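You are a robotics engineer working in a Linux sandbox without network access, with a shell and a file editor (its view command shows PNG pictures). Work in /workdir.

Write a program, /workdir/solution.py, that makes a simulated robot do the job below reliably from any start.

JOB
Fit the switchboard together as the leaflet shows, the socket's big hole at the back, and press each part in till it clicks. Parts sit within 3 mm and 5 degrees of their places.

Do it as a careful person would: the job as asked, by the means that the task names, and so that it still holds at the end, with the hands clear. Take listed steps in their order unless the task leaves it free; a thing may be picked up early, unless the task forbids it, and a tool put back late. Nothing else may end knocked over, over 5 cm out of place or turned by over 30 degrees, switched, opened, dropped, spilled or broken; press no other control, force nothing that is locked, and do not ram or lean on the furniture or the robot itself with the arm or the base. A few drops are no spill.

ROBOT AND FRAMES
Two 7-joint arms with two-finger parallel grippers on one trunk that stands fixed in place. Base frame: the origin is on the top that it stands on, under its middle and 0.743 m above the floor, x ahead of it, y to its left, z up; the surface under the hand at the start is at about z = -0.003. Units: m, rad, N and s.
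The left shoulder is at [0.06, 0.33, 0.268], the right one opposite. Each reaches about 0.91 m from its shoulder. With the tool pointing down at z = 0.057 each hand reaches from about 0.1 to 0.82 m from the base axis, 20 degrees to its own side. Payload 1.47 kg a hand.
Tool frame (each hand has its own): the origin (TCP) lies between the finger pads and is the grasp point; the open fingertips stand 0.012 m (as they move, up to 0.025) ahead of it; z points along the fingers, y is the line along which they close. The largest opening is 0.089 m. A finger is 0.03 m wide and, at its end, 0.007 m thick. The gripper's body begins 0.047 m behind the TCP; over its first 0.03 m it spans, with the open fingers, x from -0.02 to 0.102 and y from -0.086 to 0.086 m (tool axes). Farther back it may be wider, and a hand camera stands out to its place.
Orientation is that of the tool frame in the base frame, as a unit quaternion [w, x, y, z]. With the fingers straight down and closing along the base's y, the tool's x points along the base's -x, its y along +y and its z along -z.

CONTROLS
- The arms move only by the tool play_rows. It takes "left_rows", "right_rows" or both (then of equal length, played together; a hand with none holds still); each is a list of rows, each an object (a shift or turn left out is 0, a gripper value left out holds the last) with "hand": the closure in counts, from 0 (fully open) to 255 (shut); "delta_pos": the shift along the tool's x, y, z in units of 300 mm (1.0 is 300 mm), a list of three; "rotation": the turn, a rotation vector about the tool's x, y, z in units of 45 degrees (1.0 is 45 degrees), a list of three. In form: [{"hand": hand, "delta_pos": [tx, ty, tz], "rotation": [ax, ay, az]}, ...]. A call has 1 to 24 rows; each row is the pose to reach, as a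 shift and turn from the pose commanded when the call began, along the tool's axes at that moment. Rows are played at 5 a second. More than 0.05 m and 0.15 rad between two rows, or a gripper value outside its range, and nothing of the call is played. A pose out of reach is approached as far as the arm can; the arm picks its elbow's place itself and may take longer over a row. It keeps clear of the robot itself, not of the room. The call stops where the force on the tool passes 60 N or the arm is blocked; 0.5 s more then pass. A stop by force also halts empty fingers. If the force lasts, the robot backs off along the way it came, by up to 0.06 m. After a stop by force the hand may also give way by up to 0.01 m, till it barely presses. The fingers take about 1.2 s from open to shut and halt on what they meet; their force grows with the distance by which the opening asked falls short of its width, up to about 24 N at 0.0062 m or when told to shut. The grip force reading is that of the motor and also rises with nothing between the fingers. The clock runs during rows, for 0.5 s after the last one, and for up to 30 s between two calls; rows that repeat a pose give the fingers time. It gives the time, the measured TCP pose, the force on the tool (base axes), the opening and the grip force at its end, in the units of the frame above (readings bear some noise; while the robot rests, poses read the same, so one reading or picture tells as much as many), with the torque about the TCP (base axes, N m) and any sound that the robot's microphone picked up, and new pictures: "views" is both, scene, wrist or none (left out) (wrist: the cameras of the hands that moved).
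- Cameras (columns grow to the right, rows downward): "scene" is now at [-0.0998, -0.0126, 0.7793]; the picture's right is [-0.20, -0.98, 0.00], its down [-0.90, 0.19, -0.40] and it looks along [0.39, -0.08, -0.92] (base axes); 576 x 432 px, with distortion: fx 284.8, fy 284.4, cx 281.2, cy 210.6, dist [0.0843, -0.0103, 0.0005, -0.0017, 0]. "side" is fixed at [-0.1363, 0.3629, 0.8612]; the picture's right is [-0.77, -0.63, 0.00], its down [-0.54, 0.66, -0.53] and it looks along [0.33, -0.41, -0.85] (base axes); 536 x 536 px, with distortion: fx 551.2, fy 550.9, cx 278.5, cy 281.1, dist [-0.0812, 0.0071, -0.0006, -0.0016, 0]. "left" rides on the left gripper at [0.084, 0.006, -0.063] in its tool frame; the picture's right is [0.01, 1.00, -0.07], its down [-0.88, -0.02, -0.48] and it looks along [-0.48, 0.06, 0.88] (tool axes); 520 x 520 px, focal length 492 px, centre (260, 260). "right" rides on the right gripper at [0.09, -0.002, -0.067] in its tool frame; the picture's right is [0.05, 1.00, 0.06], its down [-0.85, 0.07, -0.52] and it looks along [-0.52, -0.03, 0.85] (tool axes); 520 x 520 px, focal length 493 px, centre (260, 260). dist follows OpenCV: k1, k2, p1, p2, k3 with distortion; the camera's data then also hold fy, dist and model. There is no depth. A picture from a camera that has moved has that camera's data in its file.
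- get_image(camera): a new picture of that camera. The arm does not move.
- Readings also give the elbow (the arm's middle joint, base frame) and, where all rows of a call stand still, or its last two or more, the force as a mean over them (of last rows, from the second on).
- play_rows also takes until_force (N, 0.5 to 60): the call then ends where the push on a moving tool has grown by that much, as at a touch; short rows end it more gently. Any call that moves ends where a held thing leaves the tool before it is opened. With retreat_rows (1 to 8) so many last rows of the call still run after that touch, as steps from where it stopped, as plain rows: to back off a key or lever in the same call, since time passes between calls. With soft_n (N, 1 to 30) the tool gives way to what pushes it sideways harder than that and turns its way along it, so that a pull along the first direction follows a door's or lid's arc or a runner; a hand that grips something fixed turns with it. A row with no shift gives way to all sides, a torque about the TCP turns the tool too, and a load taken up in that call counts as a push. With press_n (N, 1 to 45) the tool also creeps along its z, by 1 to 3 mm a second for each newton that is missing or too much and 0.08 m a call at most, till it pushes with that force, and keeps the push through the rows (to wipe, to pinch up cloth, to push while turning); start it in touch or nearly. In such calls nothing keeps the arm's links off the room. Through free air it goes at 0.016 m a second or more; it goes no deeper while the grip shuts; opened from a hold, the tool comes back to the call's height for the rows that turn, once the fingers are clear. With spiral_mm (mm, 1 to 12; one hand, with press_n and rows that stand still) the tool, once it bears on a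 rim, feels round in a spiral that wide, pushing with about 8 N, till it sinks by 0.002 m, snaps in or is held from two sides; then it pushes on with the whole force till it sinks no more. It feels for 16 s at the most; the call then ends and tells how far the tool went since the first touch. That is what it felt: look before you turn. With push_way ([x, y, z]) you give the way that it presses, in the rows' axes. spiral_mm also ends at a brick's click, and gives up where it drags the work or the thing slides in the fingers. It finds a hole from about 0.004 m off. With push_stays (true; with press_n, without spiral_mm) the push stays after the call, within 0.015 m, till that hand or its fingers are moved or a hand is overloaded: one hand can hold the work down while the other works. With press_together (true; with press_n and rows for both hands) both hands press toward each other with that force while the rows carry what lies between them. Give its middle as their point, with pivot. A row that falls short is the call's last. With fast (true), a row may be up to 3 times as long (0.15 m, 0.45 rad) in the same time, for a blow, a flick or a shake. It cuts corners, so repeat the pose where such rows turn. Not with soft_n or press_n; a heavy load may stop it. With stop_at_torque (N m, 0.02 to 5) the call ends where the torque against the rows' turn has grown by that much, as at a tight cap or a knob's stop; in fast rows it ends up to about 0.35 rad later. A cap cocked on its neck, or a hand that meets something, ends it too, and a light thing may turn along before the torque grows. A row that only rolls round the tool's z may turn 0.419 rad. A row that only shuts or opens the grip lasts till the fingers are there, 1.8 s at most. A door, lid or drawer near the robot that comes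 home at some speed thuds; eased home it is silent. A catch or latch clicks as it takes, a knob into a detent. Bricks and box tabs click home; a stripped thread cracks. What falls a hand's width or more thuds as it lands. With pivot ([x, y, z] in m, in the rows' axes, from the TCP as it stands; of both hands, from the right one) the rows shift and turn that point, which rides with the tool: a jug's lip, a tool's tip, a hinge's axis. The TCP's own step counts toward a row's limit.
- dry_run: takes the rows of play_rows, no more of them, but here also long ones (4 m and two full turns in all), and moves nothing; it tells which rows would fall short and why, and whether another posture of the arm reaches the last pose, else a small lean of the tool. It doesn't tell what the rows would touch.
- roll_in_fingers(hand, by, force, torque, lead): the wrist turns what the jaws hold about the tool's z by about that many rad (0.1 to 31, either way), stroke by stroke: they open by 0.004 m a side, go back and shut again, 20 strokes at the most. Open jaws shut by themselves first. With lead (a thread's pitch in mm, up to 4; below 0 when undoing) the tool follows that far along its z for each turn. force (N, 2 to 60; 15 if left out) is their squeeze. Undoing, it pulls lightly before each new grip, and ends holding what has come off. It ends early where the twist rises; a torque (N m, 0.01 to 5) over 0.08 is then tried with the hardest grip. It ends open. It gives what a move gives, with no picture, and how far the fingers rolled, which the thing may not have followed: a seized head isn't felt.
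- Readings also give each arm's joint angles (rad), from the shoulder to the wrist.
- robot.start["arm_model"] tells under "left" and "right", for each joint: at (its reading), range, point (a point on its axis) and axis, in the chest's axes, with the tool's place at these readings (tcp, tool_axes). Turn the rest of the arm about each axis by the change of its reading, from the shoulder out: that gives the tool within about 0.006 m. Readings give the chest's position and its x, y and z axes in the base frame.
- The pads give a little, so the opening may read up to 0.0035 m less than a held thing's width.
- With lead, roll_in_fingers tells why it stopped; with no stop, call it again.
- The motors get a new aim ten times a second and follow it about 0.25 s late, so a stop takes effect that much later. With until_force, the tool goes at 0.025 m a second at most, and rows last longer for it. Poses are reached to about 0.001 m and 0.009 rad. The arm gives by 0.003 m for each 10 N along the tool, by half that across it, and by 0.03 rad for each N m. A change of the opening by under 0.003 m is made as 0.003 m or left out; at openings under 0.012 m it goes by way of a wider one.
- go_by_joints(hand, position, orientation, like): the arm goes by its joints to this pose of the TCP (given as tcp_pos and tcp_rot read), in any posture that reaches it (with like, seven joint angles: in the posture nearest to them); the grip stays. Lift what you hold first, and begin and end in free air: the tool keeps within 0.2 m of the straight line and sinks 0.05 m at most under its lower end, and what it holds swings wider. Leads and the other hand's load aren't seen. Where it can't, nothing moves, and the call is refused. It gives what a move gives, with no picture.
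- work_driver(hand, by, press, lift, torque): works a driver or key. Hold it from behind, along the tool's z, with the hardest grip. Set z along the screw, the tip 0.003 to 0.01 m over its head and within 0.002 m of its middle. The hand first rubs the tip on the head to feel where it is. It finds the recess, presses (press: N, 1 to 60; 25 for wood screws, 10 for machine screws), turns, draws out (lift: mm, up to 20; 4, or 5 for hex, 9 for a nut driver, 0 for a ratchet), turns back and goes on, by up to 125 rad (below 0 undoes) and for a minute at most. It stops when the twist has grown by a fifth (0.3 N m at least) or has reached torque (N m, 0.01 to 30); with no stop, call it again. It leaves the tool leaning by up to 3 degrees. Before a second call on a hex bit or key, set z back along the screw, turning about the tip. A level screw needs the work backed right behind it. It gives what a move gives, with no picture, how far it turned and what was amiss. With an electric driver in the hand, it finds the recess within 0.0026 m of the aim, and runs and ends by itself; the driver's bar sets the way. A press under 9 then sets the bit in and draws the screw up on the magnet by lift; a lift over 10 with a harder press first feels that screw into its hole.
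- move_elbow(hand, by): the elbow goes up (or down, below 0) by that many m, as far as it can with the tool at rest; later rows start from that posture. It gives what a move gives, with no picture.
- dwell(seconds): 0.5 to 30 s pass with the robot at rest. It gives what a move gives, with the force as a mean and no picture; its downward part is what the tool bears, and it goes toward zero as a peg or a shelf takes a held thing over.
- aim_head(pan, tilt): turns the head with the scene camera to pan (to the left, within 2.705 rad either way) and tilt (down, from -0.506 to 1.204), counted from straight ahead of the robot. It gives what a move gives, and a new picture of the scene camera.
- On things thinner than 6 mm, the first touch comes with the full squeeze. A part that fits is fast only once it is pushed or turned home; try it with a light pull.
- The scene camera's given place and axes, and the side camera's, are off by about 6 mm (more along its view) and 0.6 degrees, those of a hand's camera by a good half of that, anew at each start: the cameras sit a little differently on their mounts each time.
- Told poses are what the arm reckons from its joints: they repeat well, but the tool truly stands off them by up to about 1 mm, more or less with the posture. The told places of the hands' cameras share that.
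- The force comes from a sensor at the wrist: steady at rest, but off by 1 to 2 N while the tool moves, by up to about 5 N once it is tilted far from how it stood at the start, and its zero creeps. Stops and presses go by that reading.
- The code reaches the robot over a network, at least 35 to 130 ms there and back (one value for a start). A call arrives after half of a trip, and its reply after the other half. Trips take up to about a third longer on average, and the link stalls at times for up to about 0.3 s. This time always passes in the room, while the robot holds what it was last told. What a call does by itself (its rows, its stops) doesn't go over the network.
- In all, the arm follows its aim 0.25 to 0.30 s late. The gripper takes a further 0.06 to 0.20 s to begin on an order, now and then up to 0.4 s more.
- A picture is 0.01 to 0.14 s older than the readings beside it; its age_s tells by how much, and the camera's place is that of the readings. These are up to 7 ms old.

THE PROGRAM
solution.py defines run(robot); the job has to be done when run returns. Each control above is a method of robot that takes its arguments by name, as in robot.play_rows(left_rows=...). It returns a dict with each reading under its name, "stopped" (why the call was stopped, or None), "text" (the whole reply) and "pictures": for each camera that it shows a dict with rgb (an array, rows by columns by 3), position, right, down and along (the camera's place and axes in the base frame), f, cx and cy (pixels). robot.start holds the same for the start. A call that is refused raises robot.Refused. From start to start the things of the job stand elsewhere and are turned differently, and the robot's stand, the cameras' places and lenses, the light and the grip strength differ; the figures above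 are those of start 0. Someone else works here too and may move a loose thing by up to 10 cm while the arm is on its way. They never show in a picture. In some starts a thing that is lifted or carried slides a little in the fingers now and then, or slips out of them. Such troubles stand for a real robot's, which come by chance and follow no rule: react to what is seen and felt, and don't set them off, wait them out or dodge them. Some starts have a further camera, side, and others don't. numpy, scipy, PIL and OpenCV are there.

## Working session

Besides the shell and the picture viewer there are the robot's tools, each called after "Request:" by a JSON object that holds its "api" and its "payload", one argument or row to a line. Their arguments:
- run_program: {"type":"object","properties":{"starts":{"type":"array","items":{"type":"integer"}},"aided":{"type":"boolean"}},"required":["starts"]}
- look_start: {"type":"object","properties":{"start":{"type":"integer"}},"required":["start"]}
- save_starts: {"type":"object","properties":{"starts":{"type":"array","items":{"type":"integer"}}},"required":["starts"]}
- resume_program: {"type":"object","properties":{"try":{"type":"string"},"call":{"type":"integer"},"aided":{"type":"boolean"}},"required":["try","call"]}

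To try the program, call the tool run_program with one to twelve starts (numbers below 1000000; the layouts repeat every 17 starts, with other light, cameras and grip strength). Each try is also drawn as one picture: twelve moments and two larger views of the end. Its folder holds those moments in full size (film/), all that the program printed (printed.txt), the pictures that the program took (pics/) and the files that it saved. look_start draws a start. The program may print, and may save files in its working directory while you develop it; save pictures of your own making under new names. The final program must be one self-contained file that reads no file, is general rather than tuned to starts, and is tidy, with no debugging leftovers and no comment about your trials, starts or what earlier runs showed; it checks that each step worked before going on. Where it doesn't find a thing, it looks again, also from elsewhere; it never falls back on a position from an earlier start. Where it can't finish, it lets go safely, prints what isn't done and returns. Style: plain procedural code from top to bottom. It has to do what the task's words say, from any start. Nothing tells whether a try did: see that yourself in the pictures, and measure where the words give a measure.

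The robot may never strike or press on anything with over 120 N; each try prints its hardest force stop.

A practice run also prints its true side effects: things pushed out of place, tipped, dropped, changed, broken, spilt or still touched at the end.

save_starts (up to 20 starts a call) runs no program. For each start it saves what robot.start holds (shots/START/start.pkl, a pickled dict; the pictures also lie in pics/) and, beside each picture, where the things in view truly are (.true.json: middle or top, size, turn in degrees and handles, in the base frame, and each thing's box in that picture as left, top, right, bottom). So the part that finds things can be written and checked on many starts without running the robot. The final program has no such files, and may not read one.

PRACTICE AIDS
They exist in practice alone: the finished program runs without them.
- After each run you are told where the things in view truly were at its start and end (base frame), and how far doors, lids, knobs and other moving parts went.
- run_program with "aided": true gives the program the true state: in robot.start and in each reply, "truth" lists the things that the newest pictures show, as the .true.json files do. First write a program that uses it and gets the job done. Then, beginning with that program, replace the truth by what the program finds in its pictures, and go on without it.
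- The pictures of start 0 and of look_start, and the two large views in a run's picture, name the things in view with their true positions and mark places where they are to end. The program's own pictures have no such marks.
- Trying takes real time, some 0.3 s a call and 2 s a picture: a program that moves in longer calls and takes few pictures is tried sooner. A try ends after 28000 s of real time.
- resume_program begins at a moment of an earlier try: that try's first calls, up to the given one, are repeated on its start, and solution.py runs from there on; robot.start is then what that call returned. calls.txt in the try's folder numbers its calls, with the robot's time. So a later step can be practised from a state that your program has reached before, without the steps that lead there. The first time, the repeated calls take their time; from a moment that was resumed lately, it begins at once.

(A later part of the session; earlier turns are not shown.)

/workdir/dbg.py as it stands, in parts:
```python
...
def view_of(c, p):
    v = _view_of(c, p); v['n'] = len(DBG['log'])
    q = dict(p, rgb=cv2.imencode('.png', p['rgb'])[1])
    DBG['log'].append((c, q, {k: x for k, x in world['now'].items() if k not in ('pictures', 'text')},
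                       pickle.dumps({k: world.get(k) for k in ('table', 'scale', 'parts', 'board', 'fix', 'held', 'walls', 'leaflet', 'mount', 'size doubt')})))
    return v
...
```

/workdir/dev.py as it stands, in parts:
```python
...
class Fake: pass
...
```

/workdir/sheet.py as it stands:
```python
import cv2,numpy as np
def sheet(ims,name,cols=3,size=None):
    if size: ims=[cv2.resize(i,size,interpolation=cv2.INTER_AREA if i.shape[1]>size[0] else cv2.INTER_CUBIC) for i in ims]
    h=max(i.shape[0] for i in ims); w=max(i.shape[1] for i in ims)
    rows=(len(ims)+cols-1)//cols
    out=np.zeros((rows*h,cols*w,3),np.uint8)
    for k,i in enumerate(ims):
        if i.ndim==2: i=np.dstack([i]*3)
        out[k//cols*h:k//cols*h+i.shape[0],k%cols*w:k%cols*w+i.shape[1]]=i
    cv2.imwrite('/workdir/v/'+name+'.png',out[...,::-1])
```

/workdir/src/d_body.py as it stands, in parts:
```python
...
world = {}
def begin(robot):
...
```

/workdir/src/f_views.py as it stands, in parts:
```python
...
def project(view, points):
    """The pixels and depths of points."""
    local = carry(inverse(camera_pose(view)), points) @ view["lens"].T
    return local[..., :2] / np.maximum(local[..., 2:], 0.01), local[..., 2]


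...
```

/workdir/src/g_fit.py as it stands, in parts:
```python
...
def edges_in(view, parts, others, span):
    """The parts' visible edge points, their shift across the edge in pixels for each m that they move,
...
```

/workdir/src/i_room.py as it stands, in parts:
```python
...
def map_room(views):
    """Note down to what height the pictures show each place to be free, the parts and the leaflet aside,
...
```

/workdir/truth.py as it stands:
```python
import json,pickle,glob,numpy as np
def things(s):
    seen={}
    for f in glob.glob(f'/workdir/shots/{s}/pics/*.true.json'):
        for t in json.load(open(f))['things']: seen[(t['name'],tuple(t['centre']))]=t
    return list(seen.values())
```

```bash
cd /workdir && cut -c1-210 runs/010_start4/log.txt | grep -v "search\|fit_part ->\|look(" | head -190
```

```text
[0 0] survey()
[16 33]     adopt boa:[ 0.352 -0.191]/0.86/0 soc:[ 0.261 -0.39 ]/0.87/0 swi:[ 0.241 -0.253]/0.89/82 swi:[ 0.173 -0.19 ]/0.89/82 pil:None dim:None cov:None kno:[ 0.26  -0.294]/0.62/0
[19 43]     adopt boa:[ 0.352 -0.191]/0.86/0 soc:[ 0.261 -0.39 ]/0.87/0 swi:[ 0.241 -0.253]/0.89/82 swi:[ 0.173 -0.19 ]/0.89/82 pil:[ 0.171 -0.005]/0.85/82 dim:[ 0.337 -0.019]/0.85/82 cov:None kno:[ 0.26  -0.29
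[23 57]     adopt boa:[ 0.352 -0.191]/0.86/0 soc:[ 0.261 -0.39 ]/0.87/0 swi:[ 0.241 -0.253]/0.89/82 swi:[ 0.173 -0.19 ]/0.89/82 pil:[ 0.171 -0.005]/0.85/82 dim:[ 0.337 -0.019]/0.85/82 cov:None kno:[ 0.26  -0.29
[26 66]     adopt boa:[ 0.352 -0.191]/0.86/0 soc:[ 0.261 -0.39 ]/0.87/0 swi:[ 0.241 -0.253]/0.89/82 swi:[ 0.173 -0.19 ]/0.89/82 pil:[ 0.171 -0.005]/0.85/82 dim:[ 0.337 -0.019]/0.85/82 cov:None kno:[ 0.26  -0.29
[29 73]     adopt boa:[ 0.352 -0.191]/0.86/0 soc:[ 0.261 -0.39 ]/0.87/0 swi:[ 0.241 -0.253]/0.89/82 swi:[ 0.173 -0.19 ]/0.89/82 pil:[ 0.172 -0.012]/0.93/82 dim:[ 0.337 -0.025]/0.89/82 cov:None kno:[ 0.26  -0.29
[38 94]     adopt boa:[ 0.352 -0.191]/0.86/0 soc:[ 0.261 -0.39 ]/0.87/0 swi:[ 0.241 -0.253]/0.89/82 swi:[ 0.173 -0.19 ]/0.89/82 pil:[ 0.172 -0.012]/0.93/82 dim:[ 0.337 -0.025]/0.89/82 cov:None kno:[ 0.26 -0.3 ]
[48 115]     adopt boa:[ 0.352 -0.191]/0.86/0 soc:[ 0.261 -0.39 ]/0.87/0 swi:[ 0.241 -0.253]/0.89/82 swi:[ 0.173 -0.19 ]/0.89/82 pil:[ 0.172 -0.012]/0.93/82 dim:[ 0.337 -0.025]/0.89/82 cov:None kno:[ 0.26 -0.3 
[52 126]     adopt boa:[ 0.352 -0.191]/0.86/0 soc:[ 0.261 -0.39 ]/0.87/0 swi:[ 0.241 -0.253]/0.89/82 swi:[ 0.173 -0.19 ]/0.89/82 pil:[ 0.172 -0.012]/0.93/82 dim:[ 0.337 -0.025]/0.89/82 cov:[ 0.501 -0.111]/0.85/
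[52 126]   calibrate 8 table -0.0038 scale 1.0374 [-0.2 -1.1  0.2] [ 1.1  1.6 -0.2]
[59 150]   true_up()
[77 179]     REFUSED go_by_joints it found no way there; nothing moved
[79 180]     REFUSED go_by_joints it found no way there; nothing moved
[81 182]     REFUSED go_by_joints it found no way there; nothing moved
[96 207]     calibrate 17 table -0.0070 scale 1.0372 [-0.8 -1.3  3.4] [-0.9  1.5  4.5]
[96 207]     calibrate 17 table -0.0070 scale 1.0372 [-0.8 -1.3  3.4] [-0.9  1.5  4.5]
[96 207]   true_up -> None
[96 207] survey -> True
[96 207] fit_part(socket)
[99 221]     adopt soc:[ 0.263 -0.394]/0.83/0
[99 221]   next_move(socket, [ 0.3579 -0.1469  0.0055]) -> move(right n1 w48 lean 14/14 to [ 0.358 -0.147])
[99 221]   pick_up(socket, move(right n1 w48 lean 14/14 to [ 0.358 -0.147]))
[103 232]     track v21 socket 1 m0.04 mm [-1.2 -0.8 -0. ] deg [0.  0.  0.1] FAIL
[103 232]   pick_up -> False
[107 236]     adopt soc:[ 0.319 -0.347]/0.82/0
[107 236]   next_move(socket, [ 0.3579 -0.1469  0.0055]) -> move(right n1 w48 lean 0/0 to [ 0.358 -0.147])
[107 236]   pick_up(socket, move(right n1 w48 lean 0/0 to [ 0.358 -0.147]))
[111 243]     track v23 socket 1 m0.97 mm [ 0.3  0.4 -0.1] deg [ 0.   0.  -0.1] 
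[113 247]     lower(right, [ 0.3191 -0.3468  0.0302]) -> -0.0000
[117 251]     track v24 socket 1 m0.91 mm [ 0.1 -0.3  0.4] deg [-0.1  0.3 -0.1] 
[117 251]   pick_up -> True
[117 251]   insert(right, [ 0.3579 -0.1469  0.0055])
[120 256]     track v25 socket 1 m0.90 mm [-0.1 -0.2 -0.4] deg [-0.  -0.3  0. ] 
[120 256]     track v25 board 1 m0.65 mm [-0.2  0.6  0.1] deg [0.  0.  0.1] 
[121 258]     lower(right, [ 0.3577 -0.1463  0.0796]) -> -0.0008
[123 259]     track v26 socket 1 m0.92 mm [-0.1  0.   0.1] deg [0.1 0.  0. ] 
[123 259]     track v26 board 1 m0.61 mm [-0.  -0.1 -0.1] deg [0. 0. 0.] 
[124 261]     lower(right, [ 0.3578 -0.1463  0.0676]) -> -0.0001
[125 263]     ! play_rows {'until_force': 5} stopped in row 5 (right hand): the force on the to  [0.358, -0.1459, 0.0496] [-0.3, -0.1, 0.7] 0.048
[125 263]     lower(right, [ 0.3578 -0.1463  0.0439]) -> 0.0057
[127 266]   insert -> True
[127 266]   press_home(socket, 0)
[131 270]     track v27 board 1 m0.71 mm [-0.1 -0.3 -0.3] deg [ 0.   0.  -0.1] 
[131 270]     track v27 socket 1 m0.94 mm [ 0.6  0.2 -5.5] deg [-0.  -0.3  0.1] 
[131 270]     height_in_seat(view27, socket) -> 0.0014
[134 275]     ! play_rows {'until_force': 4} stopped in row 5 (right hand): the force on the to snap [0.3579, -0.1464, 0.0623] [-0.4, -0.1, -0.2] 0.0163
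[134 275]     lower(right, [ 0.3576 -0.1467  0.0614], 4) -> 0.0009
[135 277]     ! play_rows {'press_n': 45} stopped in row 7 (right hand): the force on the to  [0.3582, -0.1445, 0.0621] [-0.8, -0.2, 1.6] 0.0161
[139 282]     track v28 board 1 m0.75 mm [-0.2 -0.2 -0.1] deg [ 0.  0. -0.] 
[139 282]     track v28 socket 1 m0.94 mm [ 0.2 -0.3 -1.1] deg [-0.  -0.1  0.1] 
[139 282]     height_in_seat(view28, socket) -> 0.0005
[139 282]   press_home -> True
[139 282] fit_part(switch)
[146 294]     adopt swi:[ 0.244 -0.257]/0.87/82
[146 294]   next_move(switch, [ 0.355  -0.1834  0.0051]) -> move(right n1 w41 lean 55/-28 to [ 0.355 -0.183])
[146 294]   pick_up(switch, move(right n1 w41 lean 55/-28 to [ 0.355 -0.183]))
[155 309]     track v30 switch 1 m0.86 mm [-0.7  0.6 -0. ] deg [-0. -0. -0.] 
[157 313]     lower(right, [ 0.2537 -0.2755  0.022 ]) -> 0.0005
[161 317]     track v31 switch 1 m0.84 mm [ 0.1 -0.6 -0.1] deg [-0.3  0.  -0.1] 
[161 317]   pick_up -> True
[161 317]   insert(right, [ 0.355  -0.1834  0.0051])
[163 318]     REFUSED go_by_joints it found no way there; nothing moved
[167 326]     track v32 switch 1 m0.83 mm [-0.1  0.1  0.3] deg [-0.1  0.2  0.2] 
[167 326]     track v32 board 2 m0.81 mm [0.2 0.7 0.3] deg [ 0.  0. -0.] 
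[168 328]     lower(right, [ 0.3541 -0.1984  0.0829]) -> -0.0003
[170 329]     track v33 switch 1 m0.82 mm [ 0.6  0.3 -0.4] deg [0.  0.1 0.1] 
[170 329]     track v33 board 2 m0.77 mm [-0.1 -0.4 -0. ] deg [0.  0.  0.1] 
[171 331]     lower(right, [ 0.3544 -0.1982  0.0707]) -> 0.0002
[172 332]     ! play_rows {'until_force': 5} stopped in row 5 (right hand): the force on the to  [0.3545, -0.1983, 0.0544] [-0.8, 0.0, 1.1] 0.0415
[172 332]     lower(right, [ 0.3544 -0.1982  0.047 ]) -> 0.0074
[174 335]   insert -> True
[174 335]   press_home(switch, 1)
[177 338]     track v34 board 2 m0.87 mm [ 0.3 -0.1  0.3] deg [ 0.  0. -0.] 
[177 338]     track v34 switch 1 m0.81 mm [-0.7 -0.3 -0.8] deg [2.4 0.3 0.7] 
[177 338]     height_in_seat(view34, switch) -> 0.0074
[180 344]     ! play_rows {'until_force': 4} stopped in row 6 (right hand): the force on the to  [0.3555, -0.1893, 0.0691] [0.0, 0.1, -0.2] 0.0161
[180 344]     lower(right, [ 0.355  -0.1892  0.0638], 4) -> 0.0053
[181 346]     ! play_rows {'press_n': 45} stopped in row 9 (right hand): the force on the to snap [0.3581, -0.1878, 0.0639] [-1.2, 0.0, 3.1] 0.0156
[185 350]     track v35 board 2 m0.83 mm [-0.1 -0.   0.1] deg [0. 0. 0.] 
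[185 350]     track v35 switch 1 m0.92 mm [-0.1  0.9 -8. ] deg [-1.8  0.3 -0.5] 
[185 350]     height_in_seat(view35, switch) -> -0.0007
[185 350]   press_home -> True
[185 350] fit_part(switch)
[189 355]     adopt swi:[ 0.176 -0.193]/0.85/82
[189 355]   next_move(switch, [ 0.3537 -0.2076  0.0057]) -> move(left n2 w41 lean 0/0 to [ 0.25 -0.12])
[189 355]   pick_up(switch, move(left n2 w41 lean 0/0 to [ 0.25 -0.12]))
[197 373]     track v37 switch 1 m0.82 mm [ 0.  -0.4  0. ] deg [ 0.   0.  -0.1] 
[199 376]     lower(left, [ 0.1687 -0.2027  0.0219]) -> 0.0001
[203 380]     track v38 switch 1 m0.75 mm [ 0.1 -0.7  0. ] deg [-0.2  0.2 -0. ] 
[203 380]   pick_up -> True
[203 380]   set_down(left, [ 0.25   -0.12    0.0021])
[206 386]     track v39 switch 1 m0.79 mm [ 0.2 -0.5  0.3] deg [-0.   0.2 -0.1] 
[208 389]     lower(left, [ 0.2498 -0.0922  0.0215], 4) -> 0.0007
[210 392]   set_down -> True
[214 396]     adopt swi:[ 0.249 -0.104]/0.81/82
[214 396]   next_move(switch, [ 0.3537 -0.2076  0.0057]) -> move(right n1 w41 lean 55/-28 to [ 0.354 -0.208])
[214 396]   pick_up(switch, move(right n1 w41 lean 55/-28 to [ 0.354 -0.208]))
[222 412]     track v41 switch 1 m0.96 mm [-0.5  0.2  0. ] deg [-0.  -0.  -0.1] 
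[224 416]     lower(right, [ 0.2491 -0.0818  0.022 ]) -> 0.0001
[228 420]     track v42 switch 1 m0.84 mm [ 0.4 -0.1 -0.1] deg [-0. -0. -0.] 
[228 420]   pick_up -> True
[228 420]   insert(right, [ 0.3537 -0.2076  0.0057])
[232 426]     track v43 switch 1 m0.86 mm [-0.2  0.1 -0.3] deg [ 0.1  0.3 -0. ] 
[232 426]     track v43 board 3 m0.81 mm [-0.1 -0.  -0.2] deg [ 0.   0.  -0.1] 
[233 428]     lower(right, [ 0.3529 -0.2224  0.0823]) -> -0.0001
[235 429]     track v44 switch 1 m0.84 mm [ 0.3 -0.1  0. ] deg [ 0. -0. -0.] 
[235 429]     track v44 board 3 m0.77 mm [-0.  -0.1 -0.2] deg [0.  0.  0.1] 
[236 431]     lower(right, [ 0.3528 -0.2222  0.0703]) -> -0.0005
[237 432]     ! play_rows {'until_force': 5} stopped in row 5 (right hand): the force on the to  [0.3533, -0.2223, 0.0544] [-0.4, 0.3, 0.1] 0.0415
[237 432]     lower(right, [ 0.3528 -0.2222  0.0465]) -> 0.0079
[239 435]   insert -> True
[239 435]   press_home(switch, 2)
[242 438]     track v45 board 3 m0.85 mm [ 0.2 -0.2  0.3] deg [ 0.  0. -0.] 
[242 438]     track v45 switch 1 m0.85 mm [-0.8  0.3 -0.3] deg [-0.1  1.  -0. ] 
[242 438]     height_in_seat(view45, switch) -> 0.0082
[245 444]     ! play_rows {'until_force': 4} stopped in row 6 (right hand): the force on the to  [0.3537, -0.2138, 0.0686] [0.1, 0.1, -0.4] 0.0163
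[245 444]     lower(right, [ 0.3534 -0.2138  0.0639], 4) -> 0.0047
[246 448]     ! play_rows {'press_n': 45}  snap [0.3564, -0.2139, 0.0631] [-14.0, -9.6, 45.0] 0.0175
[247 449]     ! play_rows {} stopped in row 4 (right hand): the held thing left  [0.353, -0.2136, 0.0761] [-0.2, 0.3, -0.3] 0.0156
[251 453]     track v46 board 3 m0.83 mm [ 0.1 -0.   0.1] deg [0. 0. 0.] 
[251 453]     track v46 switch 1 m0.94 mm [ 0.1  0.1 -8.9] deg [ 0.1 -0.2  0.1] 
[251 453]     height_in_seat(view46, switch) -> -0.0008
[251 453]   press_home -> True
[251 453] fit_part(pilot light)
[255 458]     adopt pil:[ 0.173 -0.008]/0.89/82
[255 458]   next_move(pilot light, [ 0.3523 -0.2322  0.0057]) -> move(right n2 w41 lean 0/0 to [ 0.25 -0.1 ])
[255 458]   pick_up(pilot light, move(right n2 w41 lean 0/0 to [ 0.25 -0.1 ]))
[259 467]     track v48 pilot light 1 m0.81 mm [ 0.6 -0.5 -0.2] deg [ 0.  -0.   0.1] 
[261 470]     lower(right, [ 0.1649 -0.0001  0.0218]) -> -0.0004
[265 475]     track v49 pilot light 1 m0.73 mm [-0.1 -0.2  0.1] deg [-0.2  0.2 -0. ] 
[265 475]   pick_up -> True
[265 475]   set_down(right, [ 0.25   -0.1     0.0021])
[268 477]     track v50 pilot light 1 m0.75 mm [-0.2  0.3  0.1] deg [ 0.1 -0.3  0. ] 
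[270 481]     ! play_rows {'until_force': 4} stopped in row 9 (right hand): the force on the to  [0.2353, -0.0757, 0.0212] [0.1, 0.3, 0.1] 0.0415
[270 481]     lower(right, [ 0.2356 -0.0754  0.0209], 4) -> 0.0003
[272 484]   set_down -> True
[276 489]     adopt pil:[ 0.241 -0.086]/0.87/82
[276 489]   next_move(pilot light, [ 0.3523 -0.2322  0.0057]) -> move(right n1 w41 lean 55/-28 to [ 0.352 -0.232])
[276 489]   pick_up(pilot light, move(right n1 w41 lean 55/-28 to [ 0.352 -0.232]))
[280 498]     track v52 pilot light 1 m0.89 mm [-0.3  0.2  0. ] deg [-0.   0.  -0.3] 
[282 502]     lower(right, [ 0.2302 -0.0666  0.022 ]) -> -0.0001
[286 506]     track v53 pilot light 1 m0.90 mm [ 1.1  0.6 -0.1] deg [0.5 0.9 0. ] 
[286 506]   pick_up -> True
[286 506]   insert(right, [ 0.3523 -0.2322  0.0057])
[290 511]     track v54 pilot light 1 m0.93 mm [-0.7  0.1  0.3] deg [ 0.1 -0.2 -0. ] 
[290 511]     track v54 board 4 m0.78 mm [-0.1  0.  -0.3] deg [ 0.   0.  -0.1] 
[291 514]     lower(right, [ 0.3517 -0.2471  0.0826]) -> -0.0002
[293 515]     track v55 pilot light 1 m0.92 mm [ 0.4 -0.2 -0.4] deg [-0.1  0.1 -0. ] 
[293 515]     track v55 board 4 m0.74 mm [-0.1  0.1 -0. ] deg [0.  0.  0.1] 
[294 517]     lower(right, [ 0.3515 -0.2465  0.0704]) -> 0.0000
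[295 518]     ! play_rows {'until_force': 5} stopped in row 5 (right hand): the force on the to  [0.3513, -0.2472, 0.0545] [-0.9, 0.2, 0.7] 0.0415
[295 518]     lower(right, [ 0.3515 -0.2465  0.0467]) -> 0.0078
[297 521]   insert -> True
[297 521]   press_home(pilot light, 3)
[300 524]     track v56 board 4 m0.85 mm [ 0.1 -0.1  0.1] deg [0. 0. 0.] 
[300 524]     track v56 pilot light 1 m0.78 mm [-0.1  0.9 -1. ] deg [-2.1 -1.8 -0.3] 
[300 524]     height_in_seat(view56, pilot light) -> 0.0078
[303 530]     ! play_rows {'until_force': 4} stopped in row 6 (right hand): the force on the to  [0.3517, -0.238, 0.0697] [0.2, 0.2, -0.3] 0.0161
[303 530]     lower(right, [ 0.3519 -0.2382  0.0632], 4) -> 0.0065
[304 533]     ! play_rows {'press_n': 45}  snap [0.3543, -0.2384, 0.0626] [-15.5, -7.8, 46.8] 0.0185
[305 534]     ! play_rows {} stopped in row 4 (right hand): the held thing left  [0.3519, -0.238, 0.0777] [0.0, 0.1, -0.3] 0.0216
[309 538]     track v57 board 4 m0.85 mm [ 0.   0.1 -0. ] deg [0. 0. 0.] 
[309 538]     track v57 pilot light 1 m0.84 mm [ 0.  -0.6 -8.6] deg [ 1.2 -0.5  0.3] 
[309 538]     height_in_seat(view57, pilot light) -> -0.0008
[309 538]   press_home -> True
[309 538] fit_part(dimmer)
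[313 543]     adopt dim:[ 0.339 -0.022]/0.84/82
[313 543]   next_move(dimmer, [ 0.3507 -0.2564  0.0055]) -> move(right n2 w41 lean 0/0 to [0.33 0.  ])
[313 543]   pick_up(dimmer, move(right n2 w41 lean 0/0 to [0.33 0.  ]))
[317 548]     track v59 dimmer 1 m0.89 mm [-0.3  0.1 -0.1] deg [ 0. -0.  0.] 
[319 552]     lower(right, [ 0.3394 -0.0299  0.0218]) -> -0.0005
[323 556]     track v60 dimmer 1 m0.82 mm [-0.5 -0.4  0.1] deg [-0.1 -0.4 -0.2] 
[323 556]   pick_up -> True
[323 556]   set_down(right, [0.33   0.     0.0021])
[326 563]     track v61 dimmer 1 m0.77 mm [-0.4 -0.   0. ] deg [ 0.1 -0.4  0.1] 
[328 566]     lower(right, [0.305  0.0144 0.0212], 4) -> 0.0006
[330 570]   set_down -> True
[334 574]     adopt dim:[0.312 0.01 ]/0.90/82
[334 574]   next_move(dimmer, [ 0.3507 -0.2564  0.0055]) -> move(right n1 w41 lean 55/-28 to [ 0.351 -0.256])
[334 574]   pick_up(dimmer, move(right n1 w41 lean 55/-28 to [ 0.351 -0.256]))
[339 584]     track v63 dimmer 1 m0.83 mm [0.1 0.2 0. ] deg [ 0.   0.  -0.2] 
[341 588]     lower(right, [0.2963 0.0196 0.0221]) -> 0.0001
[345 592]     track v64 dimmer 1 m0.75 mm [ 0.6  0.2 -0.2] deg [ 0.2  0.8 -0. ] 
[345 592]   pick_up -> True
[345 592]   insert(right, [ 0.3507 -0.2564  0.0055])
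[349 597]     track v65 dimmer 1 m0.89 mm [0.  0.5 0.2] deg [ 0.1 -0.3  0.1] 
[349 597]     track v65 board 5 m0.73 mm [ 0.  -0.  -0.1] deg [ 0.   0.  -0.1] 
[350 599]     lower(right, [ 0.3502 -0.2714  0.0826]) -> -0.0002
[352 600]     track v66 dimmer 1 m0.84 mm [ 0.  -0.2  0.2] deg [-0.1  0.1  0. ] 
[352 600]     track v66 board 5 m0.75 mm [-0.1  0.3 -0.1] deg [0. 0. 0.] 
```

View /workdir/runs/010_start4/film.png

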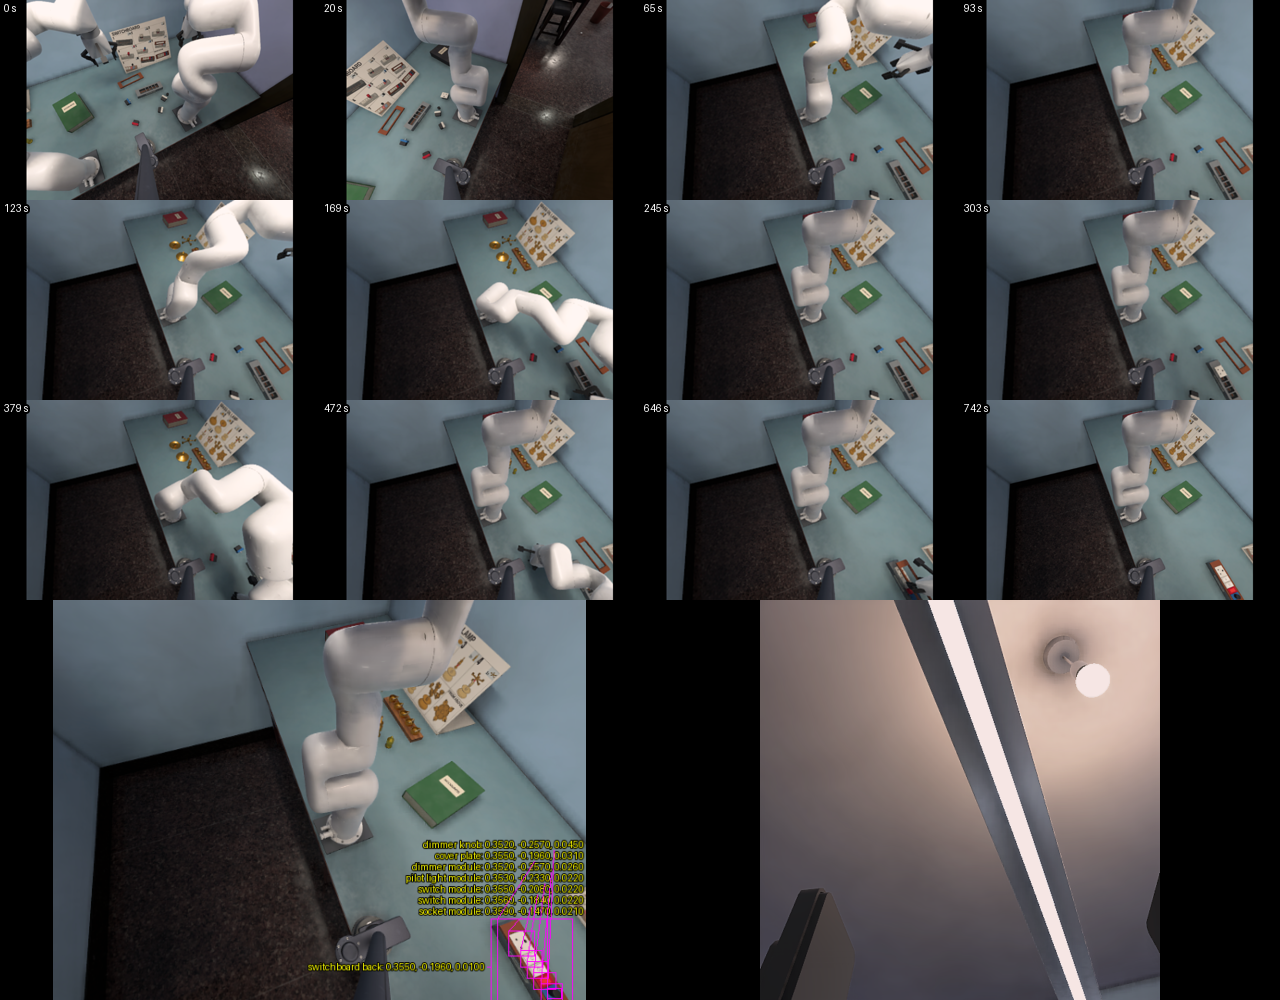

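```bash
cd /workdir && cut -c1-190 runs/010_start4/log.txt | grep -v "search\|fit_part ->\|look(" | tail -n +195 | grep -v "pick_up\|insert\|press_home"; echo ======; grep -n "fit_part(pilot" runs/010_start15/log.txt; grep "calib\|real" runs/010_start15/log.txt; sed -n '/fit_part(pilot/,$p' runs/010_start15/log.txt | cut -c1-190 | head -50; du -sh runs/010_start4
```

```text
[359 610]     track v67 board 5 m0.90 mm [ 0.2 -0.3  0.2] deg [0.  0.  0.1] 
[359 610]     track v67 dimmer 1 m0.87 mm [-0.5  0.6 -0.4] deg [-2.7 -0.  -0.4] 
[359 610]     height_in_seat(view67, dimmer) -> 0.0081
[362 616]     ! play_rows {'until_force': 4}  snap [0.3511, -0.263, 0.0625] [-0.1, -0.1, 2.5] 0.0161
[362 616]     lower(right, [ 0.3506 -0.2624  0.0616], 4) -> 0.0009
[363 617]     ! play_rows {'press_n': 45} stopped in row 6 (right hand): the force on the to  [0.3522, -0.2628, 0.0619] [-0.9, -0.4, 2.3] 0.012
[367 622]     track v68 board 5 m0.88 mm [-0.  -0.3  0.1] deg [0. 0. 0.] 
[367 622]     track v68 dimmer 1 m0.94 mm [ 0.3 -0.1 -8.8] deg [ 2.1 -0.7  0.4] 
[367 622]     height_in_seat(view68, dimmer) -> -0.0008
[367 622] fit_part(cover)
[371 629]     adopt cov:[ 0.506 -0.11 ]/0.83/0
[371 629]   next_move(cover, [ 0.3549 -0.1959  0.0263]) -> move(right n1 w58 lean 0/0 to [ 0.355 -0.196])
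[375 636]     track v70 cover 1 m0.83 mm [0.1 0.4 0. ] deg [0. 0. 0.] 
[377 639]     lower(right, [ 0.5058 -0.1094  0.0162]) -> -0.0000
[381 644]     track v71 cover 1 m0.89 mm [-0.3 -0.   0.5] deg [-0.2  0.1  0. ] 
[384 646]     track v72 cover 1 m0.89 mm [-0.1 -0.1 -0.3] deg [-0.  -0.  -0.1] 
[384 646]     track v72 board 6 m0.80 mm [0.  0.8 0.3] deg [0.  0.  0.1] 
[385 649]     lower(right, [ 0.3551 -0.1946  0.0785]) -> 0.0002
[387 650]     track v73 cover 1 m0.88 mm [0.1 0.2 0.3] deg [-0.2 -0.  -0. ] 
[387 650]     track v73 board 6 m0.77 mm [ 0.2  0.2 -0.1] deg [0.  0.  0.1] 
[388 652]     lower(right, [ 0.3553 -0.1945  0.0667]) -> -0.0003
[389 654]     lower(right, [ 0.3553 -0.1945  0.0512]) -> -0.0002
[395 660]     track v74 board 6 m0.86 mm [ 0.3 -0.2  0.1] deg [0. 0. 0.] 
[395 660]     track v74 cover 1 m0.92 mm [-0.1  0.4  0.5] deg [ 0.   0.  -0.2] 
[395 660]     height_in_seat(view74, cover) -> 0.0011
[398 666]     lower(right, [ 0.3554 -0.1952  0.0588], 4) -> 0.0009
[399 669]     ! play_rows {'press_n': 45}  snap [0.3582, -0.1953, 0.0583] [-13.0, -9.3, 43.1] 0.0485
[400 670]     ! play_rows {} stopped in row 3 (right hand): the held thing left  [0.355, -0.1956, 0.0679] [0.1, 0.0, -0.4] 0.048
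[404 674]     track v75 board 6 m0.87 mm [-0.1  0.1  0. ] deg [0. 0. 0.] 
[404 674]     track v75 cover 1 m0.92 mm [ 0.  -0.3 -1.1] deg [-0.1  0.  -0.1] 
[404 674]     height_in_seat(view75, cover) -> -0.0001
[404 674] fit_part(knob)
[408 680]     adopt kno:[ 0.262 -0.298]/0.65/0
[408 680]   next_move(knob, [ 0.3517 -0.2559  0.0376]) -> move(left n1 w19 lean 0/0 to [ 0.352 -0.256])
[417 695]     track v77 knob 1 m0.79 mm [ 0.4 -0.  -0.1] deg [0.  0.  0.5] 
[419 698]     lower(left, [ 0.262  -0.2979  0.0202]) -> 0.0003
[423 703]     track v78 knob 1 m0.77 mm [-0.8 -0.1  0.3] deg [ 0.   3.6 -0. ] 
[426 708]     track v79 knob 1 m0.84 mm [ 0.4 -0.2  0.3] deg [-0.   0.2  0. ] 
[426 708]     track v79 board 7 m0.76 mm [-0.1 -0.7 -0.3] deg [ 0.   0.  -0.2] 
[427 710]     lower(left, [ 0.3504 -0.2586  0.0897]) -> 0.0002
[429 711]     track v80 knob 1 m0.78 mm [ 0.  -0.1  0.1] deg [-0. -0.  0.] 
[429 711]     track v80 board 7 m0.73 mm [-0.1  0.  -0.2] deg [ 0.   0.  -0.1] 
[430 714]     lower(left, [ 0.3502 -0.2585  0.0776]) -> 0.0004
[431 715]     ! play_rows {'until_force': 5} stopped in row 3 (left hand): the force on the too  [0.3506, -0.2582, 0.0655] [-0.1, -0.3, -0.1] 0.0185
[431 715]     lower(left, [ 0.3502 -0.2585  0.0663]) -> -0.0008
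[437 722]     track v81 board 7 m0.83 mm [ 0.3 -0.1 -0.1] deg [0.  0.  0.1] 
[437 722]     track v81 knob 1 m0.78 mm [-0.1  0.2 -1.3] deg [-0.1 -0.3  0. ] 
[437 722]     height_in_seat(view81, knob) -> -0.0009
[440 728]     ! play_rows {'until_force': 4} stopped in row 4 (left hand): the force on the too  [0.3514, -0.2571, 0.078] [-0.5, -0.3, 0.1] 0.0
[440 728]     lower(left, [ 0.3517 -0.2567  0.0768], 4) -> 0.0012
[441 731]     ! play_rows {'press_n': 45}  snap [0.3529, -0.259, 0.0765] [-11.9, 22.3, 45.8] 0.0
[445 735]     track v82 board 7 m0.79 mm [ 0.1 -0.1 -0. ] deg [ 0.   0.  -0.1] 
[445 735]     track v82 knob 1 m0.73 mm [ 0.   0.3 -0.7] deg [-0.2  0.7  0. ] 
[445 735]     height_in_seat(view82, knob) -> -0.0016
[448 742] real 637 cpu 119
======
149:[195 334] fit_part(pilot light)
[25 61]   calibrate 4 table -0.0048 scale 0.9590 [-0.7 -2.7 -0.2] [0. 0. 0.]
[56 123]     calibrate 13 table -0.0051 scale 0.9607 [-0.9 -4.4 -0.5] [0.1 0.5 0.7]
[56 123]     calibrate 13 table -0.0051 scale 0.9607 [-0.9 -4.4 -0.5] [0.1 0.5 0.6]
[306 511] real 453 cpu 93
[195 334] fit_part(pilot light)
[195 334]   search([0], 0.3000, 3)
[199 339]     look([ 0.34   0.07  -0.005], 0.3000, [4]) -> view42
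[199 339]     adopt pil:[0.344 0.063]/0.75/82
[199 339]   search -> True
[199 339]   next_move(pilot light, [ 0.3254 -0.0836  0.0071]) -> move(right n1 w38 lean -28/55 to [ 0.325 -0.084])
[199 339]   pick_up(pilot light, move(right n1 w38 lean -28/55 to [ 0.325 -0.084]))
[203 345]     track v43 pilot light 1 m0.83 mm [ 0.1 -1.  -0.4] deg [0.  0.  0.1] 
[205 349]     lower(right, [0.348  0.0813 0.0272]) -> 0.0002
[209 353]     track v44 pilot light 1 m0.76 mm [-1.3 -0.2  3.4] deg [-0.1  3.  -0.1] 
[209 353]   pick_up -> True
[209 353]   insert(right, [ 0.3254 -0.0836  0.0071])
[213 359]     track v45 pilot light 1 m0.95 mm [-0.7 -0.1  2.5] deg [-0.1  2.8 -0.1] 
[213 359]     track v45 board 4 m0.85 mm [-0.1 -0.5 -0.2] deg [ 0.  0. -0.] 
[214 361]     lower(right, [ 0.3429 -0.0916  0.0863]) -> 0.0002
[216 362]     track v46 pilot light 1 m0.97 mm [ 0.1 -0.   0.6] deg [ 0.  0. -0.] 
[216 362]     track v46 board 4 m0.87 mm [-0.4  0.2 -0.2] deg [0. 0. 0.] 
[217 364]     lower(right, [ 0.3429 -0.0916  0.0744]) -> -0.0002
[218 365]     ! play_rows {'until_force': 5} stopped in row 5 (right hand): the force on the to  [0.3435, -0.0921, 0.0636] [0.3, 0.3, 0.0] 0.0385
[218 365]     lower(right, [ 0.3429 -0.0916  0.0522]) -> 0.0114
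[220 368]   insert -> True
[220 368]   press_home(pilot light, 3)
[223 371]     track v47 board 4 m0.79 mm [ 0.5  0.8 -0.1] deg [ 0.   0.  -0.2] 
[223 371]     track v47 pilot light 1 m0.57 mm [-1.5  0.5 -2.3] deg [-0.1 -9.6  0.1] 
[223 371]     height_in_seat(view47, pilot light) -> 0.0102
[226 376]     ! play_rows {'until_force': 4} stopped in row 5 (right hand): the force on the to  [0.3316, -0.0855, 0.0805] [-0.1, -0.5, 1.0] 0.0157
[226 376]     lower(right, [ 0.3308 -0.0857  0.0619], 4) -> 0.0186
[227 379]     ! play_rows {'press_n': 45}   [0.3325, -0.0839, 0.0798] [-13.7, -10.7, 45.1] 0.0161
[231 383]     track v48 board 4 m0.80 mm [ 0.2 -0.1 -0.2] deg [ 0.  0. -0.] 
[231 383]     track v48 pilot light 1 m0.64 mm [-0.   0.2  1.4] deg [ 0.  -0.9 -0.1] 
[231 383]     height_in_seat(view48, pilot light) -> 0.0118
[234 388]     ! play_rows {'until_force': 4} stopped in row 5 (right hand): the force on the to  [0.3318, -0.0854, 0.0803] [0.2, -0.4, 0.8] 0.0164
[234 388]     lower(right, [ 0.3311 -0.0858  0.0617], 4) -> 0.0186
[235 392]     ! play_rows {'press_n': 45}   [0.3346, -0.0799, 0.0795] [-8.8, -2.0, 40.3] 0.0123
[239 396]     track v49 board 4 m0.78 mm [ 0.1  0.1 -0.1] deg [0. 0. 0.] 
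[239 396]     track v49 pilot light 1 m0.71 mm [ 0.8 -0.2  3.3] deg [ 0.1 -3.9  0. ] 
[239 396]     height_in_seat(view49, pilot light) -> None
[239 396]   press_home -> False
[239 396]   search([0], 0.3000, 3)
[243 401]     look([ 0.32  -0.09  -0.005], 0.3000, [4]) -> view50
[243 401]     adopt pil:None
[246 405]     look([ 0.46  -0.09  -0.005], 0.3000, [4]) -> view51
[246 405]     adopt pil:None
[249 409]     look([ 0.24   0.05  -0.005], 0.3000, [4]) -> view52
[249 409]     adopt pil:None
[249 409]   search -> False
[255 422]   search([7], 0.4000, 14)
[259 427]     look([ 0.32  -0.09  -0.005], 0.4000, [4]) -> view56
[259 427]     adopt pil:None
[262 431]     look([ 0.52   0.01  -0.005], 0.4000, [4]) -> view57
58M	runs/010_start4
```

```bash
cd /workdir && cat >> dev.py <<'EOF'
class Log:
    def __init__(s,run):
        run=glob.glob(f'/workdir/runs/*{run}')[-1]; s.d=pickle.load(open(run+'/log.pkl','rb'))
        r=Fake(); r.start=pickle.load(open('/workdir/shots/0/start.pkl','rb')); begin(r)
    def view(s,n):
        c,p,now,w=s.d['log'][n]; world.update(pickle.loads(w)); world['now']=now
        p=dict(p,rgb=cv2.imdecode(p['rgb'],1)); v=view_of(c,p); v['rgb']=p['rgb']; return v
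    def room(s):
        world['heights']=s.d['heights']; map_room([])
    def show(s,n,marks=True):
        v=s.view(n); I=np.uint8((v['rgb']*(170/np.percentile(v['rgb'],85))).clip(0,255)); T=[t for t in s.d['tracks'] or [] if t[0]==n]
        for k,(_,P,m) in enumerate(T if marks else []):
            e=edges_in(v,P,[p for t in T if t[1][0]['kind']!=P[0]['kind'] for p in t[1]],2)
            if e:
                for a in project(v,e[0])[0]: cv2.circle(I,(int(a[0]+.5),int(a[1]+.5)),1,[(255,255,0),(0,255,0),(255,0,255)][k%3],-1)
        cv2.putText(I,str(n),(4,20),0,.7,(255,255,0),2); return I
EOF
cat > show.py <<'EOF'
from dev import *
l=Log(sys.argv[1]); N=[int(a) for a in sys.argv[2:]]
ims=[cv2.resize(l.show(abs(n),n>0),(520,520)) for n in N]
if len(N)>6: ims=[cv2.resize(i,(380,380),interpolation=cv2.INTER_AREA) for i in ims]
sheet(ims,'a',min(len(N),3 if len(N)<7 else 4))
EOF
python show.py 010_start15 43 44 45 46 47 49
```

```text
(no output)
```

View /workdir/v/a.png

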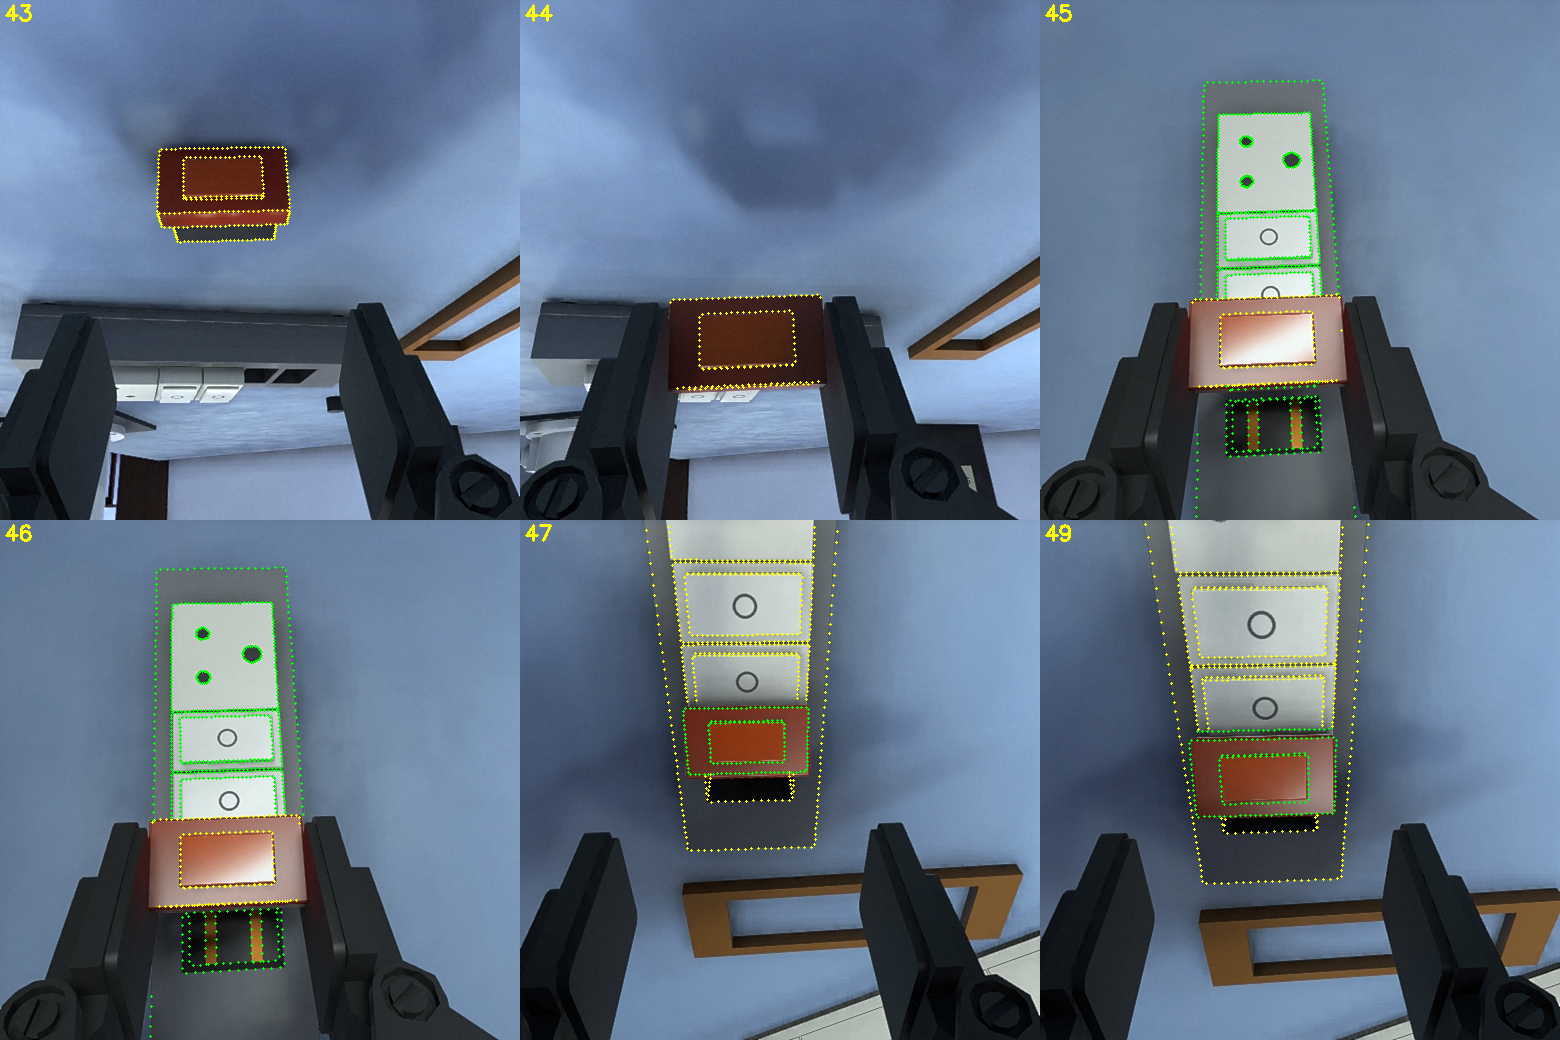

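```bash
cd /workdir; ls -la --time-style=full-iso runs/010_start4/log.* runs/010_start15/log.* solution.py | cut -c30-; grep "look(" runs/010_start4/log.txt | head -12; python show.py 010_start4 -3 -4 -5 -6 -7 -8 -9 -10
```

```text
3872 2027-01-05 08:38:12.401944441 +0000 runs/010_start15/log.pkl
4966 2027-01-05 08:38:12.393642715 +0000 runs/010_start15/log.txt
5134 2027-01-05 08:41:17.071290792 +0000 runs/010_start4/log.pkl
2793 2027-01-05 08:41:17.065153352 +0000 runs/010_start4/log.txt
7588 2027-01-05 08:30:22.206507781 +0000 solution.py
[16 33]     look([ 0.24  -0.23  -0.004], 0.4500, [4]) -> view3
[19 43]     look([ 0.32  -0.01  -0.004], 0.4500, [4]) -> view4
[23 57]     look([ 0.74   0.53  -0.004], 0.4500, [4]) -> view5
[26 66]     look([ 0.42   0.31  -0.004], 0.4500, [4]) -> view6
[29 73]     look([ 0.12  -0.01  -0.004], 0.4500, [4]) -> view7
[38 94]     look([ 0.26  -0.45  -0.004], 0.4500, [4]) -> view8
[48 115]     look([ 0.46   0.67  -0.004], 0.4500, [4]) -> view9
[52 126]     look([ 0.5   -0.17  -0.004], 0.4500, [4]) -> view10
[59 150]   look([ 0.51  -0.253 -0.004], 0.5500) -> view11
[66 163]     look([ 0.355 -0.196  0.013], 0.2200, [2], [1], [0.    0.524 1.047]) -> view12
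[66 163]     look([ 0.355 -0.196  0.013], 0.2200, [2], [1], [1.571 2.094 2.618]) -> None
[66 163]     look([ 0.263 -0.394  0.012], 0.2200, [2], [1], [1.571 2.094 2.618]) -> None
```

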